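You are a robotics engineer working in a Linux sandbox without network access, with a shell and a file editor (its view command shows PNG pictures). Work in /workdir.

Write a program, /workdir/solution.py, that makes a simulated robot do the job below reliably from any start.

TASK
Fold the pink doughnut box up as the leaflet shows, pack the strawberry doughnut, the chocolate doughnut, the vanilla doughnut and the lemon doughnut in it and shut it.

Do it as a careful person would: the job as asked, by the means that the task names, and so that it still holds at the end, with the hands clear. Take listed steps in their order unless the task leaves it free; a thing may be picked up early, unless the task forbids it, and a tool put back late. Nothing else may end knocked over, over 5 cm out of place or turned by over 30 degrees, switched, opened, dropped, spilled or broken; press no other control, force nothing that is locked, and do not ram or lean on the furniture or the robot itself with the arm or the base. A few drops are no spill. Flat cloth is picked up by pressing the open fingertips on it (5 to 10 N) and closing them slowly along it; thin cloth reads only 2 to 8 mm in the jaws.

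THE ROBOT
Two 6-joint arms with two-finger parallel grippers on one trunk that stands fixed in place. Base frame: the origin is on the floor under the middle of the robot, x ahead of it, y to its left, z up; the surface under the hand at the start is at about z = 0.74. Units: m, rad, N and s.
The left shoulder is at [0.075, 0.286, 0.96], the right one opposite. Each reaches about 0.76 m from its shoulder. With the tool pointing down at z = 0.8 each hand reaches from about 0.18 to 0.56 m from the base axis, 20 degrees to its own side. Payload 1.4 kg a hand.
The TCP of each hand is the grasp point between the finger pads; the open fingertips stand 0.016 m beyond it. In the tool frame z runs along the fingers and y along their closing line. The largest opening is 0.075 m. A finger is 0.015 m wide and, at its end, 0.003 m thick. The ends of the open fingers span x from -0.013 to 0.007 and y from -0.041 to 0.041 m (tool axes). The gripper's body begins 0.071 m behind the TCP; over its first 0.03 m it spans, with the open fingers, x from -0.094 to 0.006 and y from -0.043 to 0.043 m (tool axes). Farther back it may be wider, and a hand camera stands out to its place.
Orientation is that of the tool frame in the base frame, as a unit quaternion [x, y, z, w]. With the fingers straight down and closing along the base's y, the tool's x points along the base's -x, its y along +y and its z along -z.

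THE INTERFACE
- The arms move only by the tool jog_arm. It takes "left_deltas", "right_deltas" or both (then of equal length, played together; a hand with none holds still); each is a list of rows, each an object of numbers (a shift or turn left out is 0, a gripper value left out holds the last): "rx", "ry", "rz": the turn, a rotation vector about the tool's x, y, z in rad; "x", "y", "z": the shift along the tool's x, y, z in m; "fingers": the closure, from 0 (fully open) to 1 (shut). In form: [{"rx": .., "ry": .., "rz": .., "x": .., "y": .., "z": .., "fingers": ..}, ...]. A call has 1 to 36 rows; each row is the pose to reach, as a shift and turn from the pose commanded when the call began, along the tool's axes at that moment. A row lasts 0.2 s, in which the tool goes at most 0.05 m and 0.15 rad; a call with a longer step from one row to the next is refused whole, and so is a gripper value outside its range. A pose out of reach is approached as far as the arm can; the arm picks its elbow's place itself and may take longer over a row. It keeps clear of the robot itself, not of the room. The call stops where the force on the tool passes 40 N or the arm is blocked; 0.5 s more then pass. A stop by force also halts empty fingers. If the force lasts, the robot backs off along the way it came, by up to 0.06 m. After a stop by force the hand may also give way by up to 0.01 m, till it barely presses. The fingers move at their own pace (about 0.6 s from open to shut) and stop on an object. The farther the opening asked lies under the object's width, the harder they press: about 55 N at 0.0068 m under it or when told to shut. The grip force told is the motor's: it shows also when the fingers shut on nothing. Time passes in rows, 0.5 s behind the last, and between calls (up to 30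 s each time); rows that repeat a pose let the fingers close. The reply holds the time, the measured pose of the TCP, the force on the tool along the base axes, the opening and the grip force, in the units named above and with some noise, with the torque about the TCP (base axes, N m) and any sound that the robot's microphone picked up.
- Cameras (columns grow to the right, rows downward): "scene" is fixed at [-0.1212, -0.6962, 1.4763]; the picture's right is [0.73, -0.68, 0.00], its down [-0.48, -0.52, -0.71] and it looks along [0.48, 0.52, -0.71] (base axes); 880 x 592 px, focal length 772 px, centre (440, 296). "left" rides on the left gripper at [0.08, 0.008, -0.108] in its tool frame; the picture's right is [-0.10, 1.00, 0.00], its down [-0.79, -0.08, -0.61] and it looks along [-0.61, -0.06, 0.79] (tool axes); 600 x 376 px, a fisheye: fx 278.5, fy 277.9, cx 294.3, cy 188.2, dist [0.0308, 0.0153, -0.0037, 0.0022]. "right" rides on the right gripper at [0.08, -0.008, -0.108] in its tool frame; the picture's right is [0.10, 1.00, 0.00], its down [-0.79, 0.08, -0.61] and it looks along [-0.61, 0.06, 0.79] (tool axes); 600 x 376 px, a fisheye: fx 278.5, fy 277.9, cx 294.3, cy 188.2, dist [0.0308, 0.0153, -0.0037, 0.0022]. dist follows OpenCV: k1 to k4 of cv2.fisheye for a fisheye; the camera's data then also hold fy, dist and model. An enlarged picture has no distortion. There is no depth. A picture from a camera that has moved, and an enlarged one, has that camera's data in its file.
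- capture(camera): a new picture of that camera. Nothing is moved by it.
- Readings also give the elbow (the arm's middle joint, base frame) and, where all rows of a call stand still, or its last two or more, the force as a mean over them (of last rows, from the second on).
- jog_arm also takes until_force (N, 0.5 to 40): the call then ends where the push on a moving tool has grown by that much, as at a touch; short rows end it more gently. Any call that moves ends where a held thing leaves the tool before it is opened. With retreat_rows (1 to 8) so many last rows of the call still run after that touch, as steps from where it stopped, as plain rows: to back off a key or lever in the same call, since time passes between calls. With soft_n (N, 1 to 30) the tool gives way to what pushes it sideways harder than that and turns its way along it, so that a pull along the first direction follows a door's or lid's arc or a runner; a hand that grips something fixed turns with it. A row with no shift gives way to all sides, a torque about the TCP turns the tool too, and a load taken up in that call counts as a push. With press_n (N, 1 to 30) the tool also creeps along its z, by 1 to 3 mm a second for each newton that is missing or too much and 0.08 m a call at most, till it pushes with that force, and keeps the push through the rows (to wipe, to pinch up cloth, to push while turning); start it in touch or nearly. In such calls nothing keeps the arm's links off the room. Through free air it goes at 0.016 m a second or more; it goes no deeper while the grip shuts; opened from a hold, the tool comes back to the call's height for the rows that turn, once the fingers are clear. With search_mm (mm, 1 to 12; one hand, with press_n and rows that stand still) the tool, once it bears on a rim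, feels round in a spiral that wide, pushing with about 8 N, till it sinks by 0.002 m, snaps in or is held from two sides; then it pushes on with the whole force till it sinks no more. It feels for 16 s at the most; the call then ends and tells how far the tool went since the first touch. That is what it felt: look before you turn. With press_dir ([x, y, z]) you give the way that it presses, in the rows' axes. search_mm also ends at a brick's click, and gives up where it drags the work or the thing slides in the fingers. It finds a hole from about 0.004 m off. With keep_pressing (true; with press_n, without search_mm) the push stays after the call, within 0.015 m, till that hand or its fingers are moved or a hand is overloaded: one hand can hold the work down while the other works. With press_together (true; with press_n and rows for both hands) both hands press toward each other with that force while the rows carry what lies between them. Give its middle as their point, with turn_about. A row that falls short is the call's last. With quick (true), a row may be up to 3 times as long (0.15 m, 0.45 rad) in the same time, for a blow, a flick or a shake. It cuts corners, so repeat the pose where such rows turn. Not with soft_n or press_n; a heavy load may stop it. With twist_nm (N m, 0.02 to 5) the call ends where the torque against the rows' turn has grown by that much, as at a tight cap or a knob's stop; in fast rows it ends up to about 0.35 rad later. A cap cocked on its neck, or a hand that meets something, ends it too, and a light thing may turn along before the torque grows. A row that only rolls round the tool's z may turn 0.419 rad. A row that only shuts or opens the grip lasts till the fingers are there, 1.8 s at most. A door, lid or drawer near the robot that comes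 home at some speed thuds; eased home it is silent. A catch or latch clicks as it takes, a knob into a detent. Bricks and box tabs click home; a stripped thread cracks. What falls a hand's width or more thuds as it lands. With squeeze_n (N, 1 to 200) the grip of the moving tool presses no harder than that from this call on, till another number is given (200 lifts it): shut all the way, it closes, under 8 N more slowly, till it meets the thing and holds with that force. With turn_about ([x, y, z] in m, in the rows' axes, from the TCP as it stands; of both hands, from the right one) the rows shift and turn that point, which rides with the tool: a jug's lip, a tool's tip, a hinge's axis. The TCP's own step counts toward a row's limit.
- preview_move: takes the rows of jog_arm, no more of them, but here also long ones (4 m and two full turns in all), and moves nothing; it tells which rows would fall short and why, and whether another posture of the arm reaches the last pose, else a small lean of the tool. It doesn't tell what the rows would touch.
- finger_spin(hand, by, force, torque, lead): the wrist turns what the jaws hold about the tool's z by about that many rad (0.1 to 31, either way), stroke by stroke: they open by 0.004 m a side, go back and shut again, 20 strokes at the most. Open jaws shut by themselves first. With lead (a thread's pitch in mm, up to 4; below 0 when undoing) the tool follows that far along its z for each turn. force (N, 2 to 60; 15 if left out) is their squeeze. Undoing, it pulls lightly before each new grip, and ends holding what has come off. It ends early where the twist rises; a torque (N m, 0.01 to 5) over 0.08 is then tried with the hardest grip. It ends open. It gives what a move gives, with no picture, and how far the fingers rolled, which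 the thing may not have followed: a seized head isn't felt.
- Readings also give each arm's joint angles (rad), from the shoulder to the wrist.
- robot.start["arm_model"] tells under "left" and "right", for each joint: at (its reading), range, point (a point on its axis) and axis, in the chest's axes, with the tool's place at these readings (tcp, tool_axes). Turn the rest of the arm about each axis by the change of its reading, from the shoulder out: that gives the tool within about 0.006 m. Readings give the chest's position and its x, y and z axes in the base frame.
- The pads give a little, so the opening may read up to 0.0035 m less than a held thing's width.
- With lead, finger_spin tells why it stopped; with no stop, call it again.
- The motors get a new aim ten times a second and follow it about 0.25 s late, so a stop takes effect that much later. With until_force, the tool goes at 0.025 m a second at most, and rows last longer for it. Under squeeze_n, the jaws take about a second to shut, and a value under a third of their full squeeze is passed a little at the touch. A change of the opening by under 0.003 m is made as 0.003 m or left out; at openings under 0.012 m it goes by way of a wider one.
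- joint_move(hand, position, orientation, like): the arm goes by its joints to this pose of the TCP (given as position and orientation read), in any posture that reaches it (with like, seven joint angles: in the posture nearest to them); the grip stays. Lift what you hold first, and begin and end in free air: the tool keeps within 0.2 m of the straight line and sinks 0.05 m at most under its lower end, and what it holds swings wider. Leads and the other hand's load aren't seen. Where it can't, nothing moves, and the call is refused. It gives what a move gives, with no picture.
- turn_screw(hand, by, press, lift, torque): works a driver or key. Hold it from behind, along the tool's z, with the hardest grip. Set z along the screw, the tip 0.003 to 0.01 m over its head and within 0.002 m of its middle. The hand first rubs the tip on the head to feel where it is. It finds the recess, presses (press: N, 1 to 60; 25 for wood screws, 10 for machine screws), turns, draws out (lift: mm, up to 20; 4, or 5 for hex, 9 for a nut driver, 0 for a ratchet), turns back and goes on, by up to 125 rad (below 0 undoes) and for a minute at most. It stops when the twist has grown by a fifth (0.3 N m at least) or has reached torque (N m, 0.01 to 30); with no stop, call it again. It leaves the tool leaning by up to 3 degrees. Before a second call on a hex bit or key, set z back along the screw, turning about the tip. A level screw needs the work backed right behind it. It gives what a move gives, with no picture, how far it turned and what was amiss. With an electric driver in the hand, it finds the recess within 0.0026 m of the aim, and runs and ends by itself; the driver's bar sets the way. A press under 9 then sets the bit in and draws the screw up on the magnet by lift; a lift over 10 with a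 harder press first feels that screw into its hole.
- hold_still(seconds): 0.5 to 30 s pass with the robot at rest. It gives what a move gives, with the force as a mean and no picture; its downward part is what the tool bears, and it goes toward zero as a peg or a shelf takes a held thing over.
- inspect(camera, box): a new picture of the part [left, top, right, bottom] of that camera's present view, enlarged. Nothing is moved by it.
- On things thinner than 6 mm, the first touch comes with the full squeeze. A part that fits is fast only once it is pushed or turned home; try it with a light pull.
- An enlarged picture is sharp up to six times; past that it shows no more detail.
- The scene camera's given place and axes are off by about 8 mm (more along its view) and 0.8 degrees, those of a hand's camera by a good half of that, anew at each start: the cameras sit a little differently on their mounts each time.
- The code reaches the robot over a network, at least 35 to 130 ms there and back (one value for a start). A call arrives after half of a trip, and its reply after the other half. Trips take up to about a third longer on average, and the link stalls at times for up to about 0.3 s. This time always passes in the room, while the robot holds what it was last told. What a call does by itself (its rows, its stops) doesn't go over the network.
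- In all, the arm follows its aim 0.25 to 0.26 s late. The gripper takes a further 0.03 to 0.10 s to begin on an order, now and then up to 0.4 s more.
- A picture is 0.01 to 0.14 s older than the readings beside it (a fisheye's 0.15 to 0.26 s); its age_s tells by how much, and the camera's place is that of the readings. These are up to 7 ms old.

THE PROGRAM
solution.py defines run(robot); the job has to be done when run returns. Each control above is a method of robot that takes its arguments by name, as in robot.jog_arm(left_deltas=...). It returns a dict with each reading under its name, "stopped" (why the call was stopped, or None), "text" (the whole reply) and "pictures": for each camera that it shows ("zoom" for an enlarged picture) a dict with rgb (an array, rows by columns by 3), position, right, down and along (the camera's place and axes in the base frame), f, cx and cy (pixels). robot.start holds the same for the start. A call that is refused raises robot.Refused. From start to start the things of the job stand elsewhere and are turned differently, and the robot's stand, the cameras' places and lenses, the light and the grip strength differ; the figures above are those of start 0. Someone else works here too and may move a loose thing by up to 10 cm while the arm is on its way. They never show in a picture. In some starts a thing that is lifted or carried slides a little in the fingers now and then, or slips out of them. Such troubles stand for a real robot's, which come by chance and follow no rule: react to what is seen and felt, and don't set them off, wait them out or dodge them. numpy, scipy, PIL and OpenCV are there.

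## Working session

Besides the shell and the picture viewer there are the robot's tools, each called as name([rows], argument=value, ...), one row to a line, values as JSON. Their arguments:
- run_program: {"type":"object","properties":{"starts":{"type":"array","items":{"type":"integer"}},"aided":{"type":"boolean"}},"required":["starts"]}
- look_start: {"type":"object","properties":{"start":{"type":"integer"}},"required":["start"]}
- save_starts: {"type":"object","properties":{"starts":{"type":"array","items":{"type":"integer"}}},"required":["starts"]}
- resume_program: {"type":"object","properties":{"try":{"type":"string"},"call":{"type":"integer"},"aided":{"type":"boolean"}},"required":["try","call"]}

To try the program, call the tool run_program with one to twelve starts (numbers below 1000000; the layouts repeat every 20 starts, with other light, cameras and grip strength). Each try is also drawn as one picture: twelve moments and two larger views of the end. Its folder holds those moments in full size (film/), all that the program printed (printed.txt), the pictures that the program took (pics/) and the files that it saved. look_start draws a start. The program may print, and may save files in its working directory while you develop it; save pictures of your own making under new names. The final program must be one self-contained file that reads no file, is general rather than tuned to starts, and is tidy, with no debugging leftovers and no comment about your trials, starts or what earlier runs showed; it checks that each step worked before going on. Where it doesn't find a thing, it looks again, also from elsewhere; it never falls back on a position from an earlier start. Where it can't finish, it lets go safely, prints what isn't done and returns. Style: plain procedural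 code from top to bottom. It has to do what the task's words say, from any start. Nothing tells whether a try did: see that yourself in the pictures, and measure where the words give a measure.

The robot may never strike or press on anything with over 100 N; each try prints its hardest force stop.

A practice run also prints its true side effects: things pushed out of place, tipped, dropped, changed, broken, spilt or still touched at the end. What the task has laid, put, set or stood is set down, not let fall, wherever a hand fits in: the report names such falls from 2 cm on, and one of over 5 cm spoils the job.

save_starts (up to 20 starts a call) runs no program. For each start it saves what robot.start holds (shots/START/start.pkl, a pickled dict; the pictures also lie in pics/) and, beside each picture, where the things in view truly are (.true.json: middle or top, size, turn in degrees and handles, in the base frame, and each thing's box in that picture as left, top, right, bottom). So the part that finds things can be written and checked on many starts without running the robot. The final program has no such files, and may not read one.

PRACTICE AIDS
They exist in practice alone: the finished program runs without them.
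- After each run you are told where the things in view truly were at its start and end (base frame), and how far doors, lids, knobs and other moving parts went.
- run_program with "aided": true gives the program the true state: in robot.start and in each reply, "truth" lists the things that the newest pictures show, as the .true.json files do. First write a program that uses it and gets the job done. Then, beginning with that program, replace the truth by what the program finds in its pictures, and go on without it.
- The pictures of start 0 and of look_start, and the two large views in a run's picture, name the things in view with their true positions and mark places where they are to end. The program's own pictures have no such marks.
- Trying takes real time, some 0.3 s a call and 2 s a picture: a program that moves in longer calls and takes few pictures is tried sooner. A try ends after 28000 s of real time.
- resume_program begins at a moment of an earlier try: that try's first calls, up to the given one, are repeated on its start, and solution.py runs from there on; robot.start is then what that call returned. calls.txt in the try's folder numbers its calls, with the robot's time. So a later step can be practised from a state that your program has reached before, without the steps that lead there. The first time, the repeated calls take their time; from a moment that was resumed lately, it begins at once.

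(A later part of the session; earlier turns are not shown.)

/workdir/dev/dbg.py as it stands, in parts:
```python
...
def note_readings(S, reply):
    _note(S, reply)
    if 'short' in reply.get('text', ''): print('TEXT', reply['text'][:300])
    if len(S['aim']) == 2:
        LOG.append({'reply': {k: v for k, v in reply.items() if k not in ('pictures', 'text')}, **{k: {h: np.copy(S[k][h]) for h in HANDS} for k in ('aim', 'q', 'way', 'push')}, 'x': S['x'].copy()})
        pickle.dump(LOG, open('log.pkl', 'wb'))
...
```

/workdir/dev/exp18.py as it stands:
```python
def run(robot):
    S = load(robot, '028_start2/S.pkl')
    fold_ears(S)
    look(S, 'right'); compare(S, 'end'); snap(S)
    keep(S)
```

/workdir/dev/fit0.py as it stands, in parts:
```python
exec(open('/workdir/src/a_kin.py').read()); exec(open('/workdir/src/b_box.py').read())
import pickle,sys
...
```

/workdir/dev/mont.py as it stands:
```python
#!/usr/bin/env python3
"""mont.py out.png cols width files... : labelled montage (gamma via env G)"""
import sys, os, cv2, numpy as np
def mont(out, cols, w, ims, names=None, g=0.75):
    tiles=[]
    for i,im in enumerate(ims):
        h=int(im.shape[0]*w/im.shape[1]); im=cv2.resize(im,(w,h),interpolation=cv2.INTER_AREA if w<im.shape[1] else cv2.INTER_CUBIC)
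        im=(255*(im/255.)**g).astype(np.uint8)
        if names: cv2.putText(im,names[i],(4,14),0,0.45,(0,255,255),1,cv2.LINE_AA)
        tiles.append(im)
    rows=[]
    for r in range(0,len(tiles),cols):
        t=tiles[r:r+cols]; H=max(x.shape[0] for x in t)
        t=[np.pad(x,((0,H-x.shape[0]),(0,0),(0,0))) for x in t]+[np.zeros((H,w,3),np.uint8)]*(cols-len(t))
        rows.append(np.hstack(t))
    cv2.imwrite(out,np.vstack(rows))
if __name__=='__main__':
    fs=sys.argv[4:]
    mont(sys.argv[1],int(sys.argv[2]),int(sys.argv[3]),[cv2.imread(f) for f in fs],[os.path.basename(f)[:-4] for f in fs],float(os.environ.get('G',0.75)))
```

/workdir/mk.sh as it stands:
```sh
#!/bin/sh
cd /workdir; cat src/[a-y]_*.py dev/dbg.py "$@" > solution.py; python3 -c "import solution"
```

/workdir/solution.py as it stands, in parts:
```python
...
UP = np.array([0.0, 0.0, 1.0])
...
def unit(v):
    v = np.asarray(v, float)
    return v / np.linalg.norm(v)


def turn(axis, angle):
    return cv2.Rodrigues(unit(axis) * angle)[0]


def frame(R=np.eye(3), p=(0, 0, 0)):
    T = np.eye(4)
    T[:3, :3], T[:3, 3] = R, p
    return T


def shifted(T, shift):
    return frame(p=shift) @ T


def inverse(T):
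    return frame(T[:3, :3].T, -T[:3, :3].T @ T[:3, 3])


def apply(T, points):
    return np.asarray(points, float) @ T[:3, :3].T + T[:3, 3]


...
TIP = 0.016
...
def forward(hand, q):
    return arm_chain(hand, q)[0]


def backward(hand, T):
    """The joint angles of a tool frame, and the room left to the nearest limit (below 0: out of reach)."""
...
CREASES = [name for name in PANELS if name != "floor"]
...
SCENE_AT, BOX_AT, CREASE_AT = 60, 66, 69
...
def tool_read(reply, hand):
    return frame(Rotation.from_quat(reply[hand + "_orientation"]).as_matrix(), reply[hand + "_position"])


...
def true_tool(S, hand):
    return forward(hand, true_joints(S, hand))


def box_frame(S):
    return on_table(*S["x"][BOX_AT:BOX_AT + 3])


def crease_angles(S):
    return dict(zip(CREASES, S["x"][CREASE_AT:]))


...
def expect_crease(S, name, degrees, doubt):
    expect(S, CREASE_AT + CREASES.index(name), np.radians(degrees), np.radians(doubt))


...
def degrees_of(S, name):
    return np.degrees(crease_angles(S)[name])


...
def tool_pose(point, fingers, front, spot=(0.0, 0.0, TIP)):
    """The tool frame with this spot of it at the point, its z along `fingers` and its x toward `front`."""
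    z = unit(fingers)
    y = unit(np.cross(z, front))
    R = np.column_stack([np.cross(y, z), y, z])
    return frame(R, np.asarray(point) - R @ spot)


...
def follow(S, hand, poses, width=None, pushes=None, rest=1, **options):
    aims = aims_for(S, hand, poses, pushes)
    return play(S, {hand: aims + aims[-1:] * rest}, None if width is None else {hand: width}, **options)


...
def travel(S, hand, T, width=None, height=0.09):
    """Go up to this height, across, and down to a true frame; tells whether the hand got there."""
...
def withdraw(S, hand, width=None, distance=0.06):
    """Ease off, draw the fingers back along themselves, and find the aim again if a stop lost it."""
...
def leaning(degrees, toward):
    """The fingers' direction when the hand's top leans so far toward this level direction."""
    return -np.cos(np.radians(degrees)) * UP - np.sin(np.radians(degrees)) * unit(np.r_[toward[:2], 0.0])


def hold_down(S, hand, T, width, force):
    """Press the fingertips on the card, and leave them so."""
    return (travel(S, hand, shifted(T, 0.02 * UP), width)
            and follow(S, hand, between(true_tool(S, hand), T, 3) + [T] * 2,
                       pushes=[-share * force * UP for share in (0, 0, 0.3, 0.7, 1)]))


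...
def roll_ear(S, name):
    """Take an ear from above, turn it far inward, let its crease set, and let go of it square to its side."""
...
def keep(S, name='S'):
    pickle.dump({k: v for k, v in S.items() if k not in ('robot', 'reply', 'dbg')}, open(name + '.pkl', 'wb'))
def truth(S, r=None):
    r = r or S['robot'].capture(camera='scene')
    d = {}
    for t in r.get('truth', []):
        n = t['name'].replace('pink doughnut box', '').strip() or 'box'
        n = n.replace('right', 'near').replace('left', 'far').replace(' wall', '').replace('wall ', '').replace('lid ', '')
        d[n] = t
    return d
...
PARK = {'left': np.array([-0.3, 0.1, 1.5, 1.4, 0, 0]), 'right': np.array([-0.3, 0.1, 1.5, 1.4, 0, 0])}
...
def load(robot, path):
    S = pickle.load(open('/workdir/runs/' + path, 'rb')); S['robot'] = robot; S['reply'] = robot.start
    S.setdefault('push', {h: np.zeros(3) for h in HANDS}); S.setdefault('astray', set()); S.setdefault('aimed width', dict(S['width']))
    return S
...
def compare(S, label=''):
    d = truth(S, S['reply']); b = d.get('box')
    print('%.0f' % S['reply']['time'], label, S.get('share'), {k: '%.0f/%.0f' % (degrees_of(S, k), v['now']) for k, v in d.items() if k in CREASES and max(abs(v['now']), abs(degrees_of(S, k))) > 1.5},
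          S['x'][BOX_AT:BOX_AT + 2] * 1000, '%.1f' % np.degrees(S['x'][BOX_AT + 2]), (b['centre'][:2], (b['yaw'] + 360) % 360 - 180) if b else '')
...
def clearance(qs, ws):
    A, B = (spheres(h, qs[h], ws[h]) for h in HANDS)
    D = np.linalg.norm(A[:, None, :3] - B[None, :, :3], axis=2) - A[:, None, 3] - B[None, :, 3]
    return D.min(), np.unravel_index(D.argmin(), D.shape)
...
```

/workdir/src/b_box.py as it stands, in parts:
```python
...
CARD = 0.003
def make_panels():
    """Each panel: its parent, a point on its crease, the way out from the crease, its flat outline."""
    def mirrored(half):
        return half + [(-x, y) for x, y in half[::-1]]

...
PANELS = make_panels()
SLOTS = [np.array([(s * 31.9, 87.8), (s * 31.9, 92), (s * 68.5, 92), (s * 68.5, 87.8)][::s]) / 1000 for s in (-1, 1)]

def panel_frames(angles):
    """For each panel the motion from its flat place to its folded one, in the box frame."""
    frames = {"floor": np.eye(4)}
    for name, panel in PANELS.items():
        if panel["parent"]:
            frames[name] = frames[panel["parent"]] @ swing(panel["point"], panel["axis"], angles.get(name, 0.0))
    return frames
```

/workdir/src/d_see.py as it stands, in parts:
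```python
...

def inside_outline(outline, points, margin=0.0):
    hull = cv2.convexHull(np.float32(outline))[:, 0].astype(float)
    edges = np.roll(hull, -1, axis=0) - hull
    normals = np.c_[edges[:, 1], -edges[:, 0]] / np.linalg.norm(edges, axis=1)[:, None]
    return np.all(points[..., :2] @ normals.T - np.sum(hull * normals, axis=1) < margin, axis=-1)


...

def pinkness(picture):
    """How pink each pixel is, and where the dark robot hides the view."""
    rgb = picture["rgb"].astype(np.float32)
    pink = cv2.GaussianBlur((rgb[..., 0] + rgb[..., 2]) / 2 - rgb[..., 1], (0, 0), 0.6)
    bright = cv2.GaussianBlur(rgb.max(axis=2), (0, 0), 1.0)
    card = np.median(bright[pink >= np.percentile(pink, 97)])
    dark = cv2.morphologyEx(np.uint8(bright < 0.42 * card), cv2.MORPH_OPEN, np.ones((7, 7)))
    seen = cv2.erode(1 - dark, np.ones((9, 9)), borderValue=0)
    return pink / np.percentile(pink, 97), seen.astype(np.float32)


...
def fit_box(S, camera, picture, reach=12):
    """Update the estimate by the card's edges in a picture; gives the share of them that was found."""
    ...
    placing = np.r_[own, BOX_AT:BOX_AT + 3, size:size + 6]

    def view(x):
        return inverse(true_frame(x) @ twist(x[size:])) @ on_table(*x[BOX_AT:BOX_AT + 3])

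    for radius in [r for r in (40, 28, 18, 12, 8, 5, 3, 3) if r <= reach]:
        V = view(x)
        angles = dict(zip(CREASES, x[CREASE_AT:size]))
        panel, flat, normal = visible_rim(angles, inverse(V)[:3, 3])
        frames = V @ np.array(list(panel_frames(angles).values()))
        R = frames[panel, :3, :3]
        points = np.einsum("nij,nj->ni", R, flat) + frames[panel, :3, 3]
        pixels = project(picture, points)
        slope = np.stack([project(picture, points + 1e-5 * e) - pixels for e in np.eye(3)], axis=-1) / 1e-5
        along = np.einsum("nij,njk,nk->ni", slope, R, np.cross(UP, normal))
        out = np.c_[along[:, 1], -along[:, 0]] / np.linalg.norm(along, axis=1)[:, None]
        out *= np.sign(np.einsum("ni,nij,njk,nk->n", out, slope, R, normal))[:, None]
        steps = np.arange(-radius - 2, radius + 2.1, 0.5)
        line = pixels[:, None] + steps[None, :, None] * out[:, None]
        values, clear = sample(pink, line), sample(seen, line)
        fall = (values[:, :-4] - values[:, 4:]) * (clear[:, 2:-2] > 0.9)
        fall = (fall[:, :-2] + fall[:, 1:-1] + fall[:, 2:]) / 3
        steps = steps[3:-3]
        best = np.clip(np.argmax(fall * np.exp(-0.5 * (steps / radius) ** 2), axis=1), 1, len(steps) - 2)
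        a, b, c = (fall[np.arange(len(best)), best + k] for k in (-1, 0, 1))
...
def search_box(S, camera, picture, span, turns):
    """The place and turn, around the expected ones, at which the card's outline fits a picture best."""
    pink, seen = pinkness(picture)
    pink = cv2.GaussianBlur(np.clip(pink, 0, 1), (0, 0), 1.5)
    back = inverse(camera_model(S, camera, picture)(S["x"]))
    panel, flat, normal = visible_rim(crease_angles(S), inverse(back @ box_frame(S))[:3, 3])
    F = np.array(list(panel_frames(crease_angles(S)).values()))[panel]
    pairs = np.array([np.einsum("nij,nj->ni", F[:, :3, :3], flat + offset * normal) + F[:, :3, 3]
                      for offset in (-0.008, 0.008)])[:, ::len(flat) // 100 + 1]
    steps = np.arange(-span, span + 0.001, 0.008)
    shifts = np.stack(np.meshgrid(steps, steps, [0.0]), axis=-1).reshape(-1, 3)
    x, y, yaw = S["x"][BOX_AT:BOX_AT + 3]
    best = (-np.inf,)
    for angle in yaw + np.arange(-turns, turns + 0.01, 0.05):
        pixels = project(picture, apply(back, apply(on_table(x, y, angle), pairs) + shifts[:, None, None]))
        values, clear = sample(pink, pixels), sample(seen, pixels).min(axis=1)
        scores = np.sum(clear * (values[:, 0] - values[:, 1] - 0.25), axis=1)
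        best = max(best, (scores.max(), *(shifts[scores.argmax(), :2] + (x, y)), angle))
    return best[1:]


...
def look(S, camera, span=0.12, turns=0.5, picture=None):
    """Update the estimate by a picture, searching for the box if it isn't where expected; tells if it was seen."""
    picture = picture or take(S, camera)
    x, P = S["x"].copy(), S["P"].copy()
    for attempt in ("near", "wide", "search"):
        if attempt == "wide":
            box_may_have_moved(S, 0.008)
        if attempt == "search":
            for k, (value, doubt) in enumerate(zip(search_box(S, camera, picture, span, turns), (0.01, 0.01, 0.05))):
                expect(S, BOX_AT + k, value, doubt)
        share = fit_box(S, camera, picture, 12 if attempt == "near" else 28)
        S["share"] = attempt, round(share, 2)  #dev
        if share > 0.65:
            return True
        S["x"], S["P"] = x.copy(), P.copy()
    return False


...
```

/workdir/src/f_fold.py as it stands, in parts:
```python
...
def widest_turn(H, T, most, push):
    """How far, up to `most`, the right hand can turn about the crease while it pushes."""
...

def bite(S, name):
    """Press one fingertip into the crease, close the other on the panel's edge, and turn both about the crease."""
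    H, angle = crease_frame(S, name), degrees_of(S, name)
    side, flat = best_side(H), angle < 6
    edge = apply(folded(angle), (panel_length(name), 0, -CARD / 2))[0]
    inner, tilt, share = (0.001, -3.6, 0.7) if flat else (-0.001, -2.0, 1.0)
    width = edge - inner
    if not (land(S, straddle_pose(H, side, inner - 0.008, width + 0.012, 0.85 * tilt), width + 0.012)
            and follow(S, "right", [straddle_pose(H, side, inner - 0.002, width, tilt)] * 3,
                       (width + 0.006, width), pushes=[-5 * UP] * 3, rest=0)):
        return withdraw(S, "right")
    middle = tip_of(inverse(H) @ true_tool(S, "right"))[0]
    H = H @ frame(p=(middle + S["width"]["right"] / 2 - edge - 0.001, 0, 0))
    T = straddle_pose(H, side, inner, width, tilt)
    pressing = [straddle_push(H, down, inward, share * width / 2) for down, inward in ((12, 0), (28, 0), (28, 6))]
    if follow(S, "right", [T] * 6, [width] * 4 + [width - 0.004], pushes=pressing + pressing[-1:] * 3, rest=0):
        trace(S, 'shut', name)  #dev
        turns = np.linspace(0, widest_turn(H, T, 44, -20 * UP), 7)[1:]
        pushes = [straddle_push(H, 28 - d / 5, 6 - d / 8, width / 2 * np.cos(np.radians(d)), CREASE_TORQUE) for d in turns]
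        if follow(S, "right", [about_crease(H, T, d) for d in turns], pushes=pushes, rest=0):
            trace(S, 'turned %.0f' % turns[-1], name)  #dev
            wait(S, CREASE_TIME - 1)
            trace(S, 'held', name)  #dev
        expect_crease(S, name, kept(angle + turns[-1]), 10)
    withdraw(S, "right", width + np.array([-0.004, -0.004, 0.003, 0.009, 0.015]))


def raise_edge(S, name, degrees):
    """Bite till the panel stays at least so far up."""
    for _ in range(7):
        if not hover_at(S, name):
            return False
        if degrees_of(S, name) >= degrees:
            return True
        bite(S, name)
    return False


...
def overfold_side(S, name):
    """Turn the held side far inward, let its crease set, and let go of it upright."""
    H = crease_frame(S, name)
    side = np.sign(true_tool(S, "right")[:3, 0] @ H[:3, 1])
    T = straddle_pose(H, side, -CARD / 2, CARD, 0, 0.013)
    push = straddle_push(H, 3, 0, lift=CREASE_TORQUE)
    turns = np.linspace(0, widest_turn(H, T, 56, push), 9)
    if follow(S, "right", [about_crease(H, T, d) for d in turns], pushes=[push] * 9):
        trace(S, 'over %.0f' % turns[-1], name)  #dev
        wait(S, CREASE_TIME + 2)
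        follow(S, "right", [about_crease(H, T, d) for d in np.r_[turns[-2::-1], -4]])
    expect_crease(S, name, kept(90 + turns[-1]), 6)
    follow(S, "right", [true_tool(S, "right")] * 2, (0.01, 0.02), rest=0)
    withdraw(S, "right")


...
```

resume_program(try="028_start2", call=89, aided=true)

```text
start 2: the program ran to its end; ended at 289 s after 43 calls; force stops 0; side effects: none; picture: runs/029_start2/film.png
truly, at the start (base frame, m): pink doughnut box middle [0.439, -0.141, 0.741], turned 176.0 degrees; strawberry doughnut middle [0.399, 0.247, 0.755], turned 175.0 degrees; pink doughnut box inside top [0.439, -0.143, 0.743], turned 176.0 degrees; chocolate doughnut middle [0.392, 0.162, 0.755], turned -114.0 degrees; vanilla doughnut middle [0.484, 0.241, 0.754], turned -44.0 degrees; lemon doughnut middle [0.477, 0.156, 0.755], turned 25.0 degrees; pink doughnut box right side middle [0.324, -0.133, 0.741], turned to 0.0 degrees (shut 90.0, open 0.0); doughnut tray middle [0.438, 0.201, 0.745], turned -94.0 degrees; pink doughnut box right front ear middle [0.333, -0.01, 0.741], turned to -0.0 degrees (shut 90.0, open 0.0); pink doughnut box right back ear middle [0.315, -0.252, 0.741], turned to 0.0 degrees (shut 90.0, open 0.0); pink doughnut box inner wall middle [0.452, 0.034, 0.741], turned to 0.0 degrees (shut 90.0, open 0.0); pink doughnut box front wall middle [0.448, -0.021, 0.741], turned to -0.0 degrees (shut 90.0, open 0.0); pink doughnut box wall top middle [0.45, 0.007, 0.741], turned to 0.0 degrees (shut 90.0, open 0.0); pink doughnut box back wall middle [0.43, -0.261, 0.741], turned to 0.0 degrees (shut 90.0, open 0.0); pink doughnut box left side middle [0.555, -0.149, 0.741], turned to 0.0 degrees (shut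 90.0, open 0.0); pink doughnut box right lid wing middle [0.316, -0.372, 0.741], turned to 0.0 degrees (shut 90.0, open 0.0)
truly, at the end (base frame, m): pink doughnut box middle [0.34, -0.238, 0.742], turned 180.0 degrees; strawberry doughnut middle [0.399, 0.247, 0.755], turned 175.0 degrees; pink doughnut box inside top [0.34, -0.24, 0.743], turned 180.0 degrees; chocolate doughnut middle [0.392, 0.162, 0.755], turned -114.0 degrees; vanilla doughnut middle [0.484, 0.241, 0.754], turned -44.0 degrees; lemon doughnut middle [0.477, 0.156, 0.755], turned 25.0 degrees; pink doughnut box right front ear middle [0.244, -0.115, 0.765], turned to -1.0 degrees (shut 90.0, open 0.0); pink doughnut box inner wall middle [0.341, -0.063, 0.742], turned to 0.1 degrees (shut 90.0, open 0.0); pink doughnut box wall top middle [0.341, -0.09, 0.742], turned to -0.1 degrees (shut 90.0, open 0.0); pink doughnut box front wall middle [0.341, -0.117, 0.742], turned to 0.0 degrees (shut 90.0, open 0.0); pink doughnut box left front ear middle [0.407, -0.145, 0.77], turned to 89.8 degrees (shut 90.0, open 0.0); pink doughnut box right side middle [0.244, -0.238, 0.765], turned to 79.8 degrees (shut 90.0, open 0.0); pink doughnut box left side middle [0.436, -0.238, 0.765], turned to 80.7 degrees (shut 90.0, open 0.0); pink doughnut box right back ear middle [0.271, -0.331, 0.77], turned to 89.8 degrees (shut 90.0, open 0.0); doughnut tray middle [0.438, 0.201, 0.745], turned -94.0 degrees; pink doughnut box back wall middle [0.34, -0.359, 0.742], turned to -0.1 degrees (shut 90.0, open 0.0)
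truly, parts that move: pink doughnut box right side turns from 90 (shut) to 0 (open) degrees: 0 at the start, 0 to 137 on the way, 79.8 at the end; pink doughnut box right front ear turns from 90 (shut) to 0 (open) degrees: -0 at the start, -5.2 to -0 on the way, -1 at the end; pink doughnut box right back ear turns from 90 (shut) to 0 (open) degrees: 0 at the start, -5.2 to 153.3 on the way, 89.8 at the end; pink doughnut box inner wall turns from 90 (shut) to 0 (open) degrees: 0 at the start, 0 to 0.7 on the way, 0.1 at the end; pink doughnut box front wall turns from 90 (shut) to 0 (open) degrees: -0 at the start, -1.1 to 0.8 on the way, 0 at the end; pink doughnut box wall top turns from 90 (shut) to 0 (open) degrees: 0 at the start, -0.1 to 0.2 on the way, -0.1 at the end; pink doughnut box back wall turns from 90 (shut) to 0 (open) degrees: 0 at the start, -1.2 to 1 on the way, -0.1 at the end; pink doughnut box left side turns from 90 (shut) to 0 (open) degrees: 0 at the start, 0 to 136.4 on the way, 80.7 at the end
TEXT time: 193.2
left_position: [0.2744, -0.0456, 0.7489]
left_orientation: [-0.02, 0.941, -0.338, -0.009]
left_wrist_force: [-2.8, 6.2, 16.1]
left_torque: [-0.02, 0.04, 0.12]
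left_grip_width: 0.0
left_gripper_force: 39.5
left_joint angles: [0.744, 0.71, 0.0, 2.157, -0.232, 1.08, 0.915]
left_elbow: [0.20
196 far back ear ('near', np.float64(0.79)) {'far side': '88/80'} [ 343.5 -239.9] -0.7 ([0.339, -0.237], 0.0)
200 gripped w 2.1 51.0 [46.3  3.7 -0.3] [3.8, 0.3, 3.3] 0.3 [-3.5  2.9] 1
205 rolled w 2.1 51.3 [-41.6   3.6  21.8] [-4.3, 0.7, 0.5] 153.9 [-4.5  1.9] 1
223 far front ear ('near', np.float64(0.97)) {'far side': '88/81', 'near side': '80/80', 'far back ear': '88/90'} [ 342.5 -239.3] -0.6 ([0.339, -0.238], 0.0)
227 gripped w 2.1 50.8 [49.1 -2.4  1.2] [-4.2, -0.1, 0.9] 0.0 [-2.5  1.3] 1
CLEARANCE 20 [3, 0]
232 rolled w 2.1 51.5 [-43.1  -1.6  23.3] [-1.7, -0.3, -1.3] 152.6 [-2.5  1.3] 1
258 near back ear ('near', np.float64(0.72)) {'far front ear': '88/90', 'near side': '80/80'} [ 342.4 -239.9] -0.5 ([0.34, -0.238], 0.0)
262 gripped w 2.1 50.9 [26.9 -3.  -0.7] [-1.9, -2.2, 2.0] -0.1 [-2.4  1.9] 1
268 rolled w 2.1 51.1 [-20.8  -5.   10.9] [2.1, -2.1, -0.2] 152.7 [-2.4  1.9] 1
288 end ('wide', np.float64(0.67)) {'far front ear': '91/90', 'near side': '80/80', 'far side': '85/81', 'near back ear': '88/90'} [ 342.  -239.6] 0.0 ([0.34, -0.238], 0.0)
```

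```bash
cd /workdir; ls runs/029_start2/pics/*.png; python3 dev/mont.py /tmp/m.png 3 500 runs/029_start2/pics/*.png; tail -12 runs/029_start2/calls.txt; python3 - <<'E'
p='/workdir/dev/dbg.py'; s=open(p).read()
s=s.replace("print('TEXT', reply['text'][:300])","print('TEXT', [l[:300] for l in reply['text'].split('\\n') if 'short' in l])")
open(p,'w').write(s)
E
```

```text
runs/029_start2/pics/116_right.png
runs/029_start2/pics/123_right.png
runs/029_start2/pics/135_right.png
runs/029_start2/pics/152_right.png
runs/029_start2/pics/163_right.png
runs/029_start2/pics/165_right.png
runs/029_start2/pics/167_zoom.png
121 261.1 s jog_arm
122 262.4 s jog_arm
123 268.1 s jog_arm
124 273.8 s hold_still
125 277.8 s jog_arm
126 278.9 s jog_arm
127 280.7 s jog_arm
128 285.1 s jog_arm
129 285.3 s capture
130 288.1 s jog_arm
131 288.2 s capture
132 288.6 s inspect
```

View /tmp/m.png

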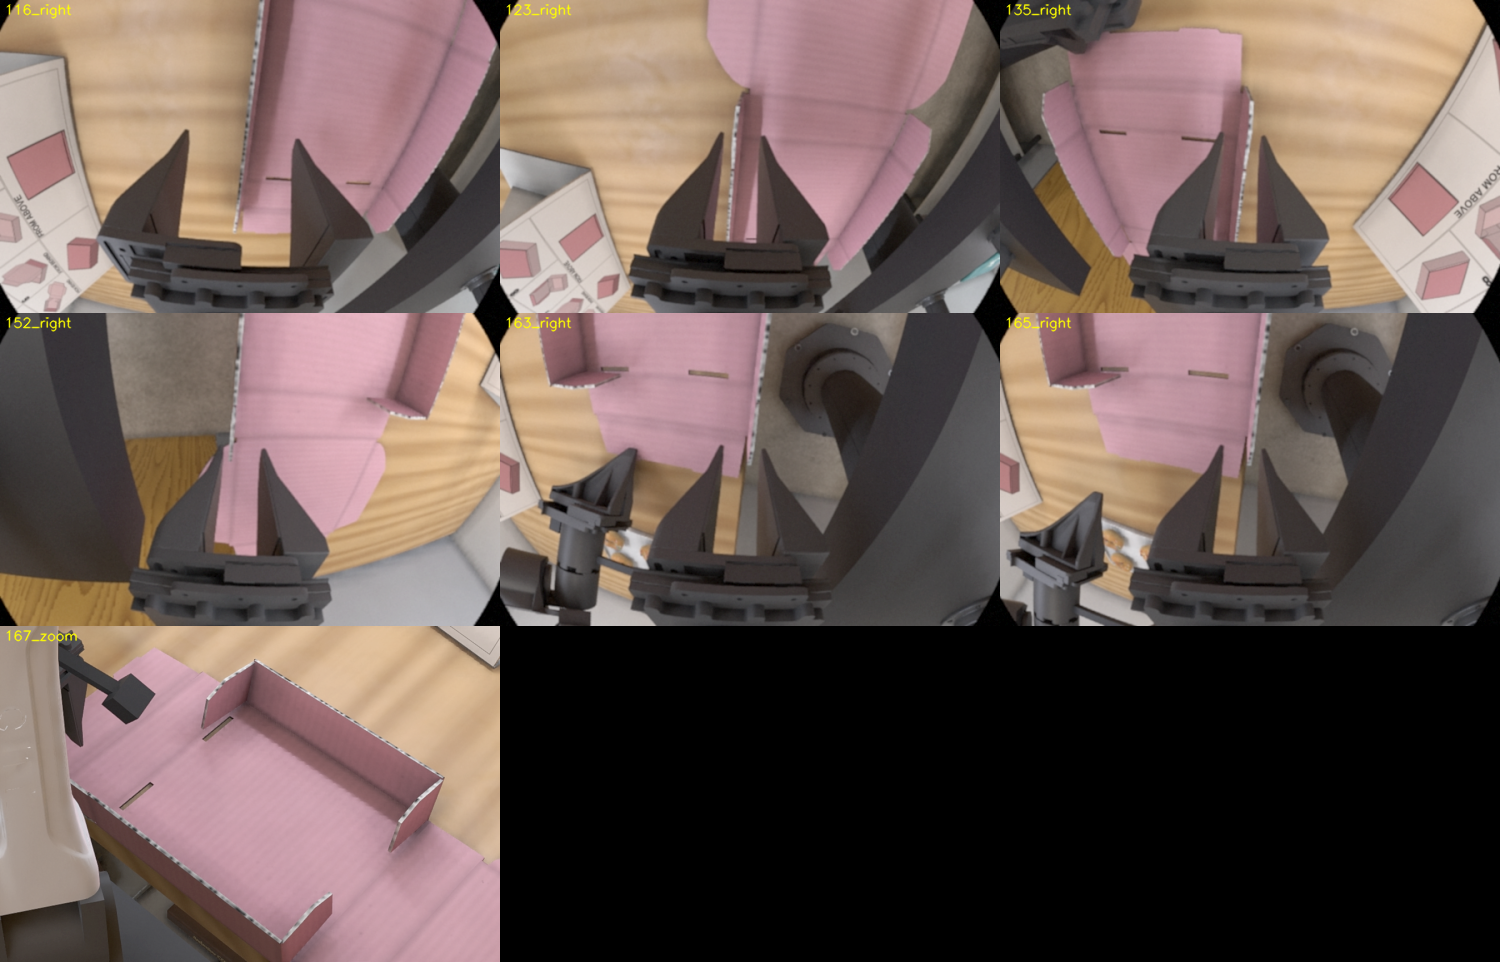

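```bash
cd /workdir; cat runs/029_start2/pics/163_right.json | head -c 900; echo; python3 - <<'E'
p='src/d_see.py'; s=open(p).read()
a=s.index("def inside_outline"); b=s.index("def pinkness")
s=s[:a]+'''def sides_of(outline):
    """The outward normals of a convex outline's sides, and how far out they lie."""
    edges = np.roll(outline, -1, axis=0) - outline
    normals = np.c_[edges[:, 1], -edges[:, 0]] / np.linalg.norm(edges, axis=1)[:, None]
    return normals, np.sum(outline * normals, axis=1)


def inside_outline(outline, points):
    normals, offsets = sides_of(outline)
    return np.all(points[..., :2] @ normals.T < offsets, axis=-1)


def is_cut(point, normal):
    """Whether the blank ends at this point of a piece's outline."""
    return not any(inside_outline(outline, point + 0.0002 * normal) for _, outline in PIECES)


def make_rim():
    """Points along both borders of the card's cut edges: panel, flat place, direction."""
    rim = []
    for name, outline in PIECES + [("floor", slot[::-1]) for slot in SLOTS]:
        for a, b, normal in zip(outline, np.roll(outline, -1, axis=0), sides_of(outline)[0]):
            count = int(np.linalg.norm(b - a) / 0.004)
            for p in [a + (b - a) * (k + 0.5) / count for k in range(count)]:
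                if is_cut(p, normal) or any(inside_outline(slot, p + 0.001 * normal) for slot in SLOTS):
                    rim += [np.r_[list(PANELS).index(name), p, z, unit(b - a), 0] for z in (0, CARD)]
    rim = np.array(rim)
    return rim[:, 0].astype(int), rim[:, 1:4], rim[:, 4:7]


def make_slab(outline):
    """The planes that bound a piece of card: normals, offsets, and which of them are cut edges."""
    normals, offsets = sides_of(outline)
    middles = (outline + np.roll(outline, -1, axis=0)) / 2
    return (np.r_[np.c_[normals, 0 * offsets], [UP, -UP]], np.r_[offsets, CARD, 0],
            np.array([is_cut(p, normal) for p, normal in zip(middles, normals)] + [False] * 2))


RIM_PANEL, RIM_POINT, RIM_WAY = make_rim()
SLABS = [(name, *make_slab(outline)) for name, outline in PIECES]
CARRIES = np.eye(len(PANELS), dtype=bool)
for _child, _panel in enumerate(PANELS.values()):
    if _panel["parent"]:
        CARRIES[:, _child] |= CARRIES[:, list(PANELS).index(_panel["parent"])]


def cast_rays(frames, eye, points):
    """From the eye through the points: the share of the way to the first card met, and whether it shows pink."""
    share, pink = np.full(len(points), np.inf), np.zeros(len(points), bool)
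    for name, normals, offsets, cut in SLABS:
        start, way = apply(inverse(frames[name]), eye), (points - eye) @ frames[name][:3, :3]
        slope = way @ normals.T + 1e-12
        t = (offsets - normals @ start) / slope
        enter = np.where(slope < 0, t, 0.0)
        near = enter.max(axis=1)
        meets = (near > 0) & (near < np.minimum(share, np.where(slope > 0, t, np.inf).min(axis=1)))
        shows = ~cut[enter.argmax(axis=1)]
        if name == "floor":
            for slot in SLOTS:
                shows &= ~inside_outline(slot, start + near[:, None] * way)
        share[meets], pink[meets] = near[meets], shows[meets]
    return share, pink


def visible_rim(angles, eye):
    """The rim points at which, seen from the eye, pink ends: their indices, and the way across to the other side."""
    frames = panel_frames(angles)
    F = np.array(list(frames.values()))[RIM_PANEL]
    point = np.einsum("nij,nj->ni", F[:, :3, :3], RIM_POINT) + F[:, :3, 3]
    distance = np.linalg.norm(eye - point, axis=1)
    across = np.cross(np.einsum("nij,nj->ni", F[:, :3, :3], RIM_WAY), (eye - point) / distance[:, None])
    size = np.linalg.norm(across, axis=1)
    chosen = np.flatnonzero((cast_rays(frames, eye, point)[0] > 1 - 0.0005 / distance) & (size > 0.25))
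    point, across = point[chosen], across[chosen] / size[chosen, None]
    a, b, c, d = (cast_rays(frames, eye, point + offset * across)[1] for offset in (-0.002, -0.0005, 0.0005, 0.002))
    edge = (a == b) & (b != c) & (c == d)
    return chosen[edge], (across * np.where(a, 1, -1)[:, None])[edge]


'''+s[b:]
s=s.replace('''        panel, flat, normal = visible_rim(angles, inverse(V)[:3, 3])
        frames = V @ np.array(list(panel_frames(angles).values()))
        R = frames[panel, :3, :3]
        points = np.einsum("nij,nj->ni", R, flat) + frames[panel, :3, 3]''','''        rim, across = visible_rim(angles, inverse(V)[:3, 3])
        panel, frames = RIM_PANEL[rim], V @ np.array(list(panel_frames(angles).values()))
        R = frames[panel, :3, :3]
        points = np.einsum("nij,nj->ni", R, RIM_POINT[rim]) + frames[panel, :3, 3]''')
s=s.replace("slope, R, np.cross(UP, normal))","slope, R, RIM_WAY[rim])")
s=s.replace('''out *= np.sign(np.einsum("ni,nij,njk,nk->n", out, slope, R, normal))[:, None]''','''out *= np.sign(np.einsum("ni,nij,nj->n", out, slope, across @ V[:3, :3].T))[:, None]''')
s=s.replace('''    panel, flat, normal = visible_rim(crease_angles(S), inverse(back @ box_frame(S))[:3, 3])
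    F = np.array(list(panel_frames(crease_angles(S)).values()))[panel]
    pairs = np.array([np.einsum("nij,nj->ni", F[:, :3, :3], flat + offset * normal) + F[:, :3, 3]
                      for offset in (-0.008, 0.008)])[:, ::len(flat) // 100 + 1]
''','''    rim, across = visible_rim(crease_angles(S), inverse(back @ box_frame(S))[:3, 3])
    F = np.array(list(panel_frames(crease_angles(S)).values()))[RIM_PANEL[rim]]
    points = np.einsum("nij,nj->ni", F[:, :3, :3], RIM_POINT[rim]) + F[:, :3, 3]
    pairs = np.array([points - 0.008 * across, points + 0.008 * across])[:, ::len(rim) // 120 + 1]
''')
open(p,'w').write(s)
p='src/b_box.py'; s=open(p).read()
s=s.replace('''mirrored(
            [(88.4, 151.3), (85.4, 196.2), (67.6, 196.2), (65.9, 199.1), (34.5, 199.1), (32.8, 196.2)])),''','''mirrored([(88.4, 151.3), (85.4, 196.2)])),''')
s=s.replace('''SLOTS = [''','''TABS = [np.array([(s * 67.6, 196.2), (s * 65.9, 199.1), (s * 34.5, 199.1), (s * 32.8, 196.2)][::s]) / 1000
        for s in (-1, 1)]
PIECES = [(name, panel["outline"]) for name, panel in PANELS.items()] + [("inner", tab) for tab in TABS]
SLOTS = [''')
s=s.replace("[(s * 31.9, 87.8), (s * 31.9, 92), (s * 68.5, 92), (s * 68.5, 87.8)]","[(s * 31.9, 87.8), (s * 68.5, 87.8), (s * 68.5, 92), (s * 31.9, 92)]")
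open(p,'w').write(s)
E
cat > dev/off.py <<'E'
# offline helpers: replay looks
from solution import *
import json, glob, sys, copy, time
from PIL import Image
def pic(path):
    d = json.load(open(path[:-4] + '.json')); d = {k: (np.array(v) if isinstance(v, list) else v) for k, v in d.items()}
    d['rgb'] = np.array(Image.open(path).convert('RGB')); return d
def state_at(run, path):
    S = pickle.load(open('runs/%s/S.pkl' % run, 'rb')); L = pickle.load(open('runs/%s/log.pkl' % run, 'rb')); p = pic(path)
    h = 'left' if 'left' in path else 'right'
    if 'scene' in path: e = L[-1]
    else: e = min(L, key=lambda e: np.linalg.norm((tool_read(e['reply'], h) @ S['mount'][h])[:3, 3] - p['position']))
    for k in ('aim', 'q', 'way', 'push', 'x'): S[k] = copy.deepcopy(e[k])
    S['reply'] = e['reply']
    return S, p
def draw(S, p, out, k=2):
    im = cv2.resize(p['rgb'], None, fx=k, fy=k)[..., ::-1].copy(); px, w, shown, panel = S['dbg']
    for q, a, s in zip(px, w, shown):
        if s: cv2.circle(im, (int((q[0] + .5) * k), int((q[1] + .5) * k)), 2, (0, 200, 0) if a > .3 else (0, 0, 255), -1)
    cv2.imwrite(out, im)
E
cat > /tmp/t4.py <<'E'
from dev.off import *
for n,o in PIECES+[('s',s) for s in SLOTS]:
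    assert inside_outline(o,o.mean(0)),n
print(len(RIM_POINT))
for f in sorted(glob.glob('runs/029_start2/pics/*right.png'))[1:5]:
    S,p=state_at('029_start2',f)
    for n in CREASES:
        if 'side' in n or 'ear' in n: expect_crease(S,n,degrees_of(S,n),5)
    t=time.time(); sh=fit_box(S,'right',p); print(f,sh,time.time()-t,{n:round(degrees_of(S,n)) for n in CREASES if degrees_of(S,n)>2}); draw(S,p,'/tmp/o_'+f[-13:])
E
./mk.sh dev/exp18.py; python3 /tmp/t4.py; python3 dev/mont.py /tmp/m.png 2 800 /tmp/o_1*right.png
```

```text
{"position": [0.2318, -0.1968, 0.9291], "right": [-0.9871, -0.0856, -0.1358], "down": [-0.151, 0.7825, 0.6042], "along": [0.0546, 0.6168, -0.7853], "f": 278.5, "cx": 294.3, "cy": 188.2, "fy": 277.9, "dist": [0.0308, 0.0153, -0.0037, 0.0022], "model": "fisheye", "age_s": 0.226}
1106
runs/029_start2/pics/123_right.png 0.8545454545454545 0.15073108673095703 {'near side': 82, 'near wing': 3, 'far side': 81}
runs/029_start2/pics/135_right.png 0.9625 0.14111089706420898 {'near side': 80, 'far side': 81, 'far back ear': 88}
runs/029_start2/pics/152_right.png 0.7453416149068323 0.13834881782531738 {'near side': 81, 'far side': 87, 'far front ear': 88, 'far back ear': 91}
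runs/029_start2/pics/163_right.png 0.8224852071005917 0.14221405982971191 {'near side': 80, 'near back ear': 88, 'far side': 82, 'far front ear': 90, 'far back ear': 90}
```

View /tmp/m.png

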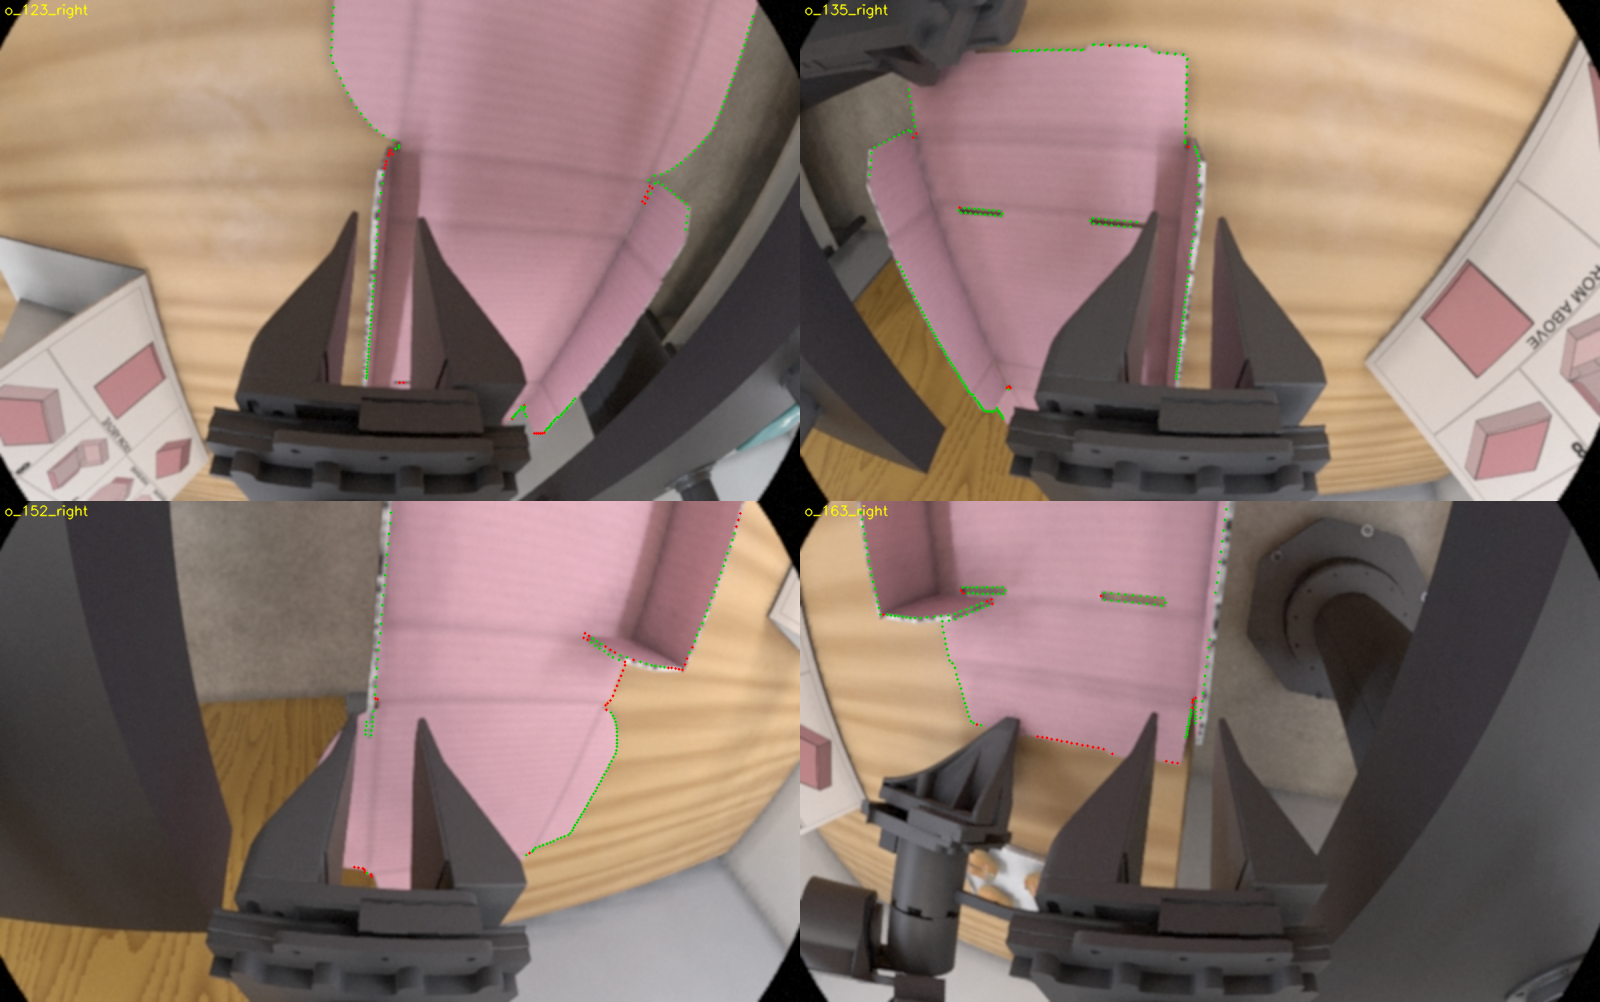

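```bash
cd /workdir; python3 - <<'E'
p='src/d_see.py'; s=open(p).read()
s=s.replace("if share > 0.65:","if share > 0.55:").replace("S[\"share\"] = attempt, round(share, 2)","S[\"share\"] = '%s %.2f' % (attempt, share)")
open(p,'w').write(s)
p='src/f_fold.py'; s=open(p).read()
s=s.replace("def bite(S, name):","def bite(S, name, most):").replace("widest_turn(H, T, 44, -20 * UP)","widest_turn(H, T, most, -20 * UP)")
s=s.replace("def raise_edge(S, name, degrees):","def raise_edge(S, name, degrees, most=44):").replace("        bite(S, name)\n","        bite(S, name, most)\n")
s=s.replace("widest_turn(H, T, 56, push)","widest_turn(H, T, 54, push)")
open(p,'w').write(s)
E
cat > src/h_front.py <<'E'


# ---------------------------------------------------------------- the front wall

# The left hand's way over the front wall: its inner fingertip's y and z and its opening in mm, its lean in degrees,
# and its push along y and z in N.
SWEEP = np.array([(192, 1, 0, 40, 0, -2), (189, 10, 0, 40, -1, 1), (184, 25, 0, 40, -2, 2), (174, 43, 0, 40, -3, 3),
                  (160, 58, 0, 40, -4, 3), (143, 69, 10, 40, -6, 2), (125, 76, 25, 40, -7, 0),
                  (105, 77, 40, 40, -8, -2), (85, 74, 43, 40, -8, -4), (67, 66, 43, 40, -8, -6)], float)
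ROLL = np.array([(64, 54, 41, 30, -5, -8), (63, 42, 39, 20, -3, -9), (65, 31, 35, 10, -2, -9), (69, 21, 30, 3, -1, -7),
                 (75, 14, 24, 0, 0, -5), (81, 11, 17, 0, 0, -3)], float)


def front_pose(S, y, z, width, lean, aside):
    """The left hand across the front wall: it leans outward and, to spare its reach, toward the near side."""
    T = tool_pose((0, y, z), leaning(lean, (0, 1)), (-1, 0, 0), (0, 0, 0))
    corner = np.array([0.005, -np.sign(T[1, 1]) * width / 2, TIP])
    return box_frame(S) @ T @ frame(turn((0, -1, 0), np.radians(aside))) @ frame(p=-corner)


def follow_front(S, way, aside, parts):
    """Lead the left hand along these stations, with so many rows from each to the next."""
    rows = np.column_stack([np.interp(np.arange(0, len(way) - 0.99, 1 / parts), range(len(way)), v) for v in way.T])
    poses = [front_pose(S, y / 1000, z / 1000, width / 1000, lean, aside * (1 - lean / 40))
             for y, z, width, lean in rows[:, :4]]
    pushes = [box_frame(S)[:3, :3] @ np.r_[0, push] for push in rows[:, 4:]]
    return follow(S, "left", poses, rows[:, 2] / 1000, pushes)


def hold_floor(S):
    return hold_down(S, "right", box_frame(S) @ tool_pose((0, -0.05, CARD), leaning(25, (0, -1)), (0, -1, 0)), 0.07, 22)
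E
cat > dev/exp19.py <<'E'
def ftrace(S, label):
    d = truth(S); b = d.get('box'); T = inverse(box_frame(S)) @ true_tool(S, 'left'); w = S['width']['left']
    tips = sorted([1000 * apply(T, (0.005, k * w / 2, TIP))[1:] for k in (1, -1)], key=lambda p: p[0])
    print(label, *tips, S['reply']['left_gripper_force'], S['reply']['left_wrist_force'], [d[k]['now'] if k in d else '?' for k in ('front', 'top', 'inner', 'near side', 'far side', 'near front ear', 'far front ear')], 1000 * (np.array(b['centre'][:2]) - S['x'][BOX_AT:BOX_AT + 2]), S['reply'].get('sound', ''))
def run(robot):
    S = load(robot, '029_start2/S.pkl')
    hold_down(S, "left", box_frame(S) @ tool_pose((0.04, 0.178, CARD), leaning(42, (0, 1)), (-1, 0, 0)), 0.0, 12)
    roll_ear(S, 'near front ear')
    withdraw(S, 'left')
    travel(S, 'left', forward('left', PARK['left']))
    print(raise_edge(S, 'inner', 12, 30))
    hold_floor(S)
    T = front_pose(S, 0.208, 0.001, 0, 40, 0)
    travel(S, 'left', shifted(T, 0.05 * UP), 0.0)
    look(S, 'left'); compare(S, 'left')
    keep(S)
E
./mk.sh dev/exp19.py
cat > /tmp/t3.py <<'E'
from solution import *
S=pickle.load(open('runs/028_start2/S.pkl','rb'))
for x0,y0 in ((.35,-.18),(.37,-.18),(.35,-.25),(.37,-.25),(.35,-.30)):
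  S['x'][BOX_AT:BOX_AT+3]=x0,y0,0
  qr,rr=backward('right',box_frame(S) @ tool_pose((0, -0.05, CARD), leaning(25, (0, -1)), (0, -1, 0)))
  for aside in (0,15,25,35,45):
    R=[backward('left',front_pose(S,y/1000,z/1000,w/1000,l,aside*(1-l/40))) for y,z,w,l in np.r_[SWEEP,ROLL][:,:4]]
    print(x0,y0,aside,'%.2f'%rr,np.round([r[1] for r in R][::3],2).tolist(),'%.3f'%min(clearance({'left':r[0],'right':qr},{'left':.04,'right':.07})[0] for r in R))
print(front_pose(S,.08,.01,.02,0,30).round(2))
E
python3 /tmp/t3.py
```

```text
0.35 -0.18 0 0.59 [0.91, 0.92, 0.96, 1.0, 0.56, 0.25] 0.035
0.35 -0.18 15 0.59 [0.91, 0.92, 0.96, 1.0, 0.84, 0.7] 0.034
0.35 -0.18 25 0.59 [0.91, 0.92, 0.96, 1.0, 0.99, 0.9] 0.035
0.35 -0.18 35 0.59 [0.91, 0.92, 0.96, 1.0, 1.09, 1.0] 0.034
0.35 -0.18 45 0.59 [0.91, 0.92, 0.96, 1.0, 1.07, 0.84] 0.034
0.37 -0.18 0 0.59 [0.9, 0.91, 0.95, 0.99, 0.41, -0.02] 0.035
0.37 -0.18 15 0.59 [0.9, 0.91, 0.95, 0.99, 0.74, 0.6] 0.034
0.37 -0.18 25 0.59 [0.9, 0.91, 0.95, 0.99, 0.91, 0.82] 0.035
0.37 -0.18 35 0.59 [0.9, 0.91, 0.95, 0.99, 1.04, 1.0] 0.034
0.37 -0.18 45 0.59 [0.9, 0.91, 0.95, 0.99, 1.11, 0.85] 0.034
0.35 -0.25 0 0.33 [0.97, 0.98, 1.02, 0.91, -0.48, -1.17] 0.056
0.35 -0.25 15 0.33 [0.97, 0.98, 1.02, 0.91, 0.31, -0.27] 0.036
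0.35 -0.25 25 0.33 [0.97, 0.98, 1.02, 0.91, 0.53, 0.34] 0.035
0.35 -0.25 35 0.33 [0.97, 0.98, 1.02, 0.91, 0.68, 0.57] 0.034
0.35 -0.25 45 0.33 [0.97, 0.98, 1.02, 0.91, 0.81, 0.73] 0.034
0.37 -0.25 0 0.34 [0.96, 0.97, 1.0, 0.8, -0.78, -1.47] 0.065
0.37 -0.25 15 0.34 [0.96, 0.97, 1.0, 0.8, 0.12, -0.51] 0.043
0.37 -0.25 25 0.34 [0.96, 0.97, 1.0, 0.8, 0.41, 0.2] 0.035
0.37 -0.25 35 0.34 [0.96, 0.97, 1.0, 0.8, 0.6, 0.49] 0.034
0.37 -0.25 45 0.34 [0.96, 0.97, 1.0, 0.8, 0.74, 0.68] 0.034
0.35 -0.3 0 0.15 [1.01, 1.02, 0.91, 0.64, -1.46, -2.22] 0.079
0.35 -0.3 15 0.15 [1.01, 1.02, 0.91, 0.64, -0.76, -1.32] 0.066
0.35 -0.3 25 0.15 [1.01, 1.02, 0.91, 0.64, -0.35, -0.8] 0.052
0.35 -0.3 35 0.15 [1.01, 1.02, 0.91, 0.64, 0.17, -0.34] 0.039
0.35 -0.3 45 0.15 [1.01, 1.02, 0.91, 0.64, 0.37, 0.2] 0.034
[[-0.9  0.   0.5  0.3]
 [ 0.   1.   0.  -0.2]
 [-0.5  0.  -0.9  0.8]
 [ 0.   0.   0.   1. ]]
```

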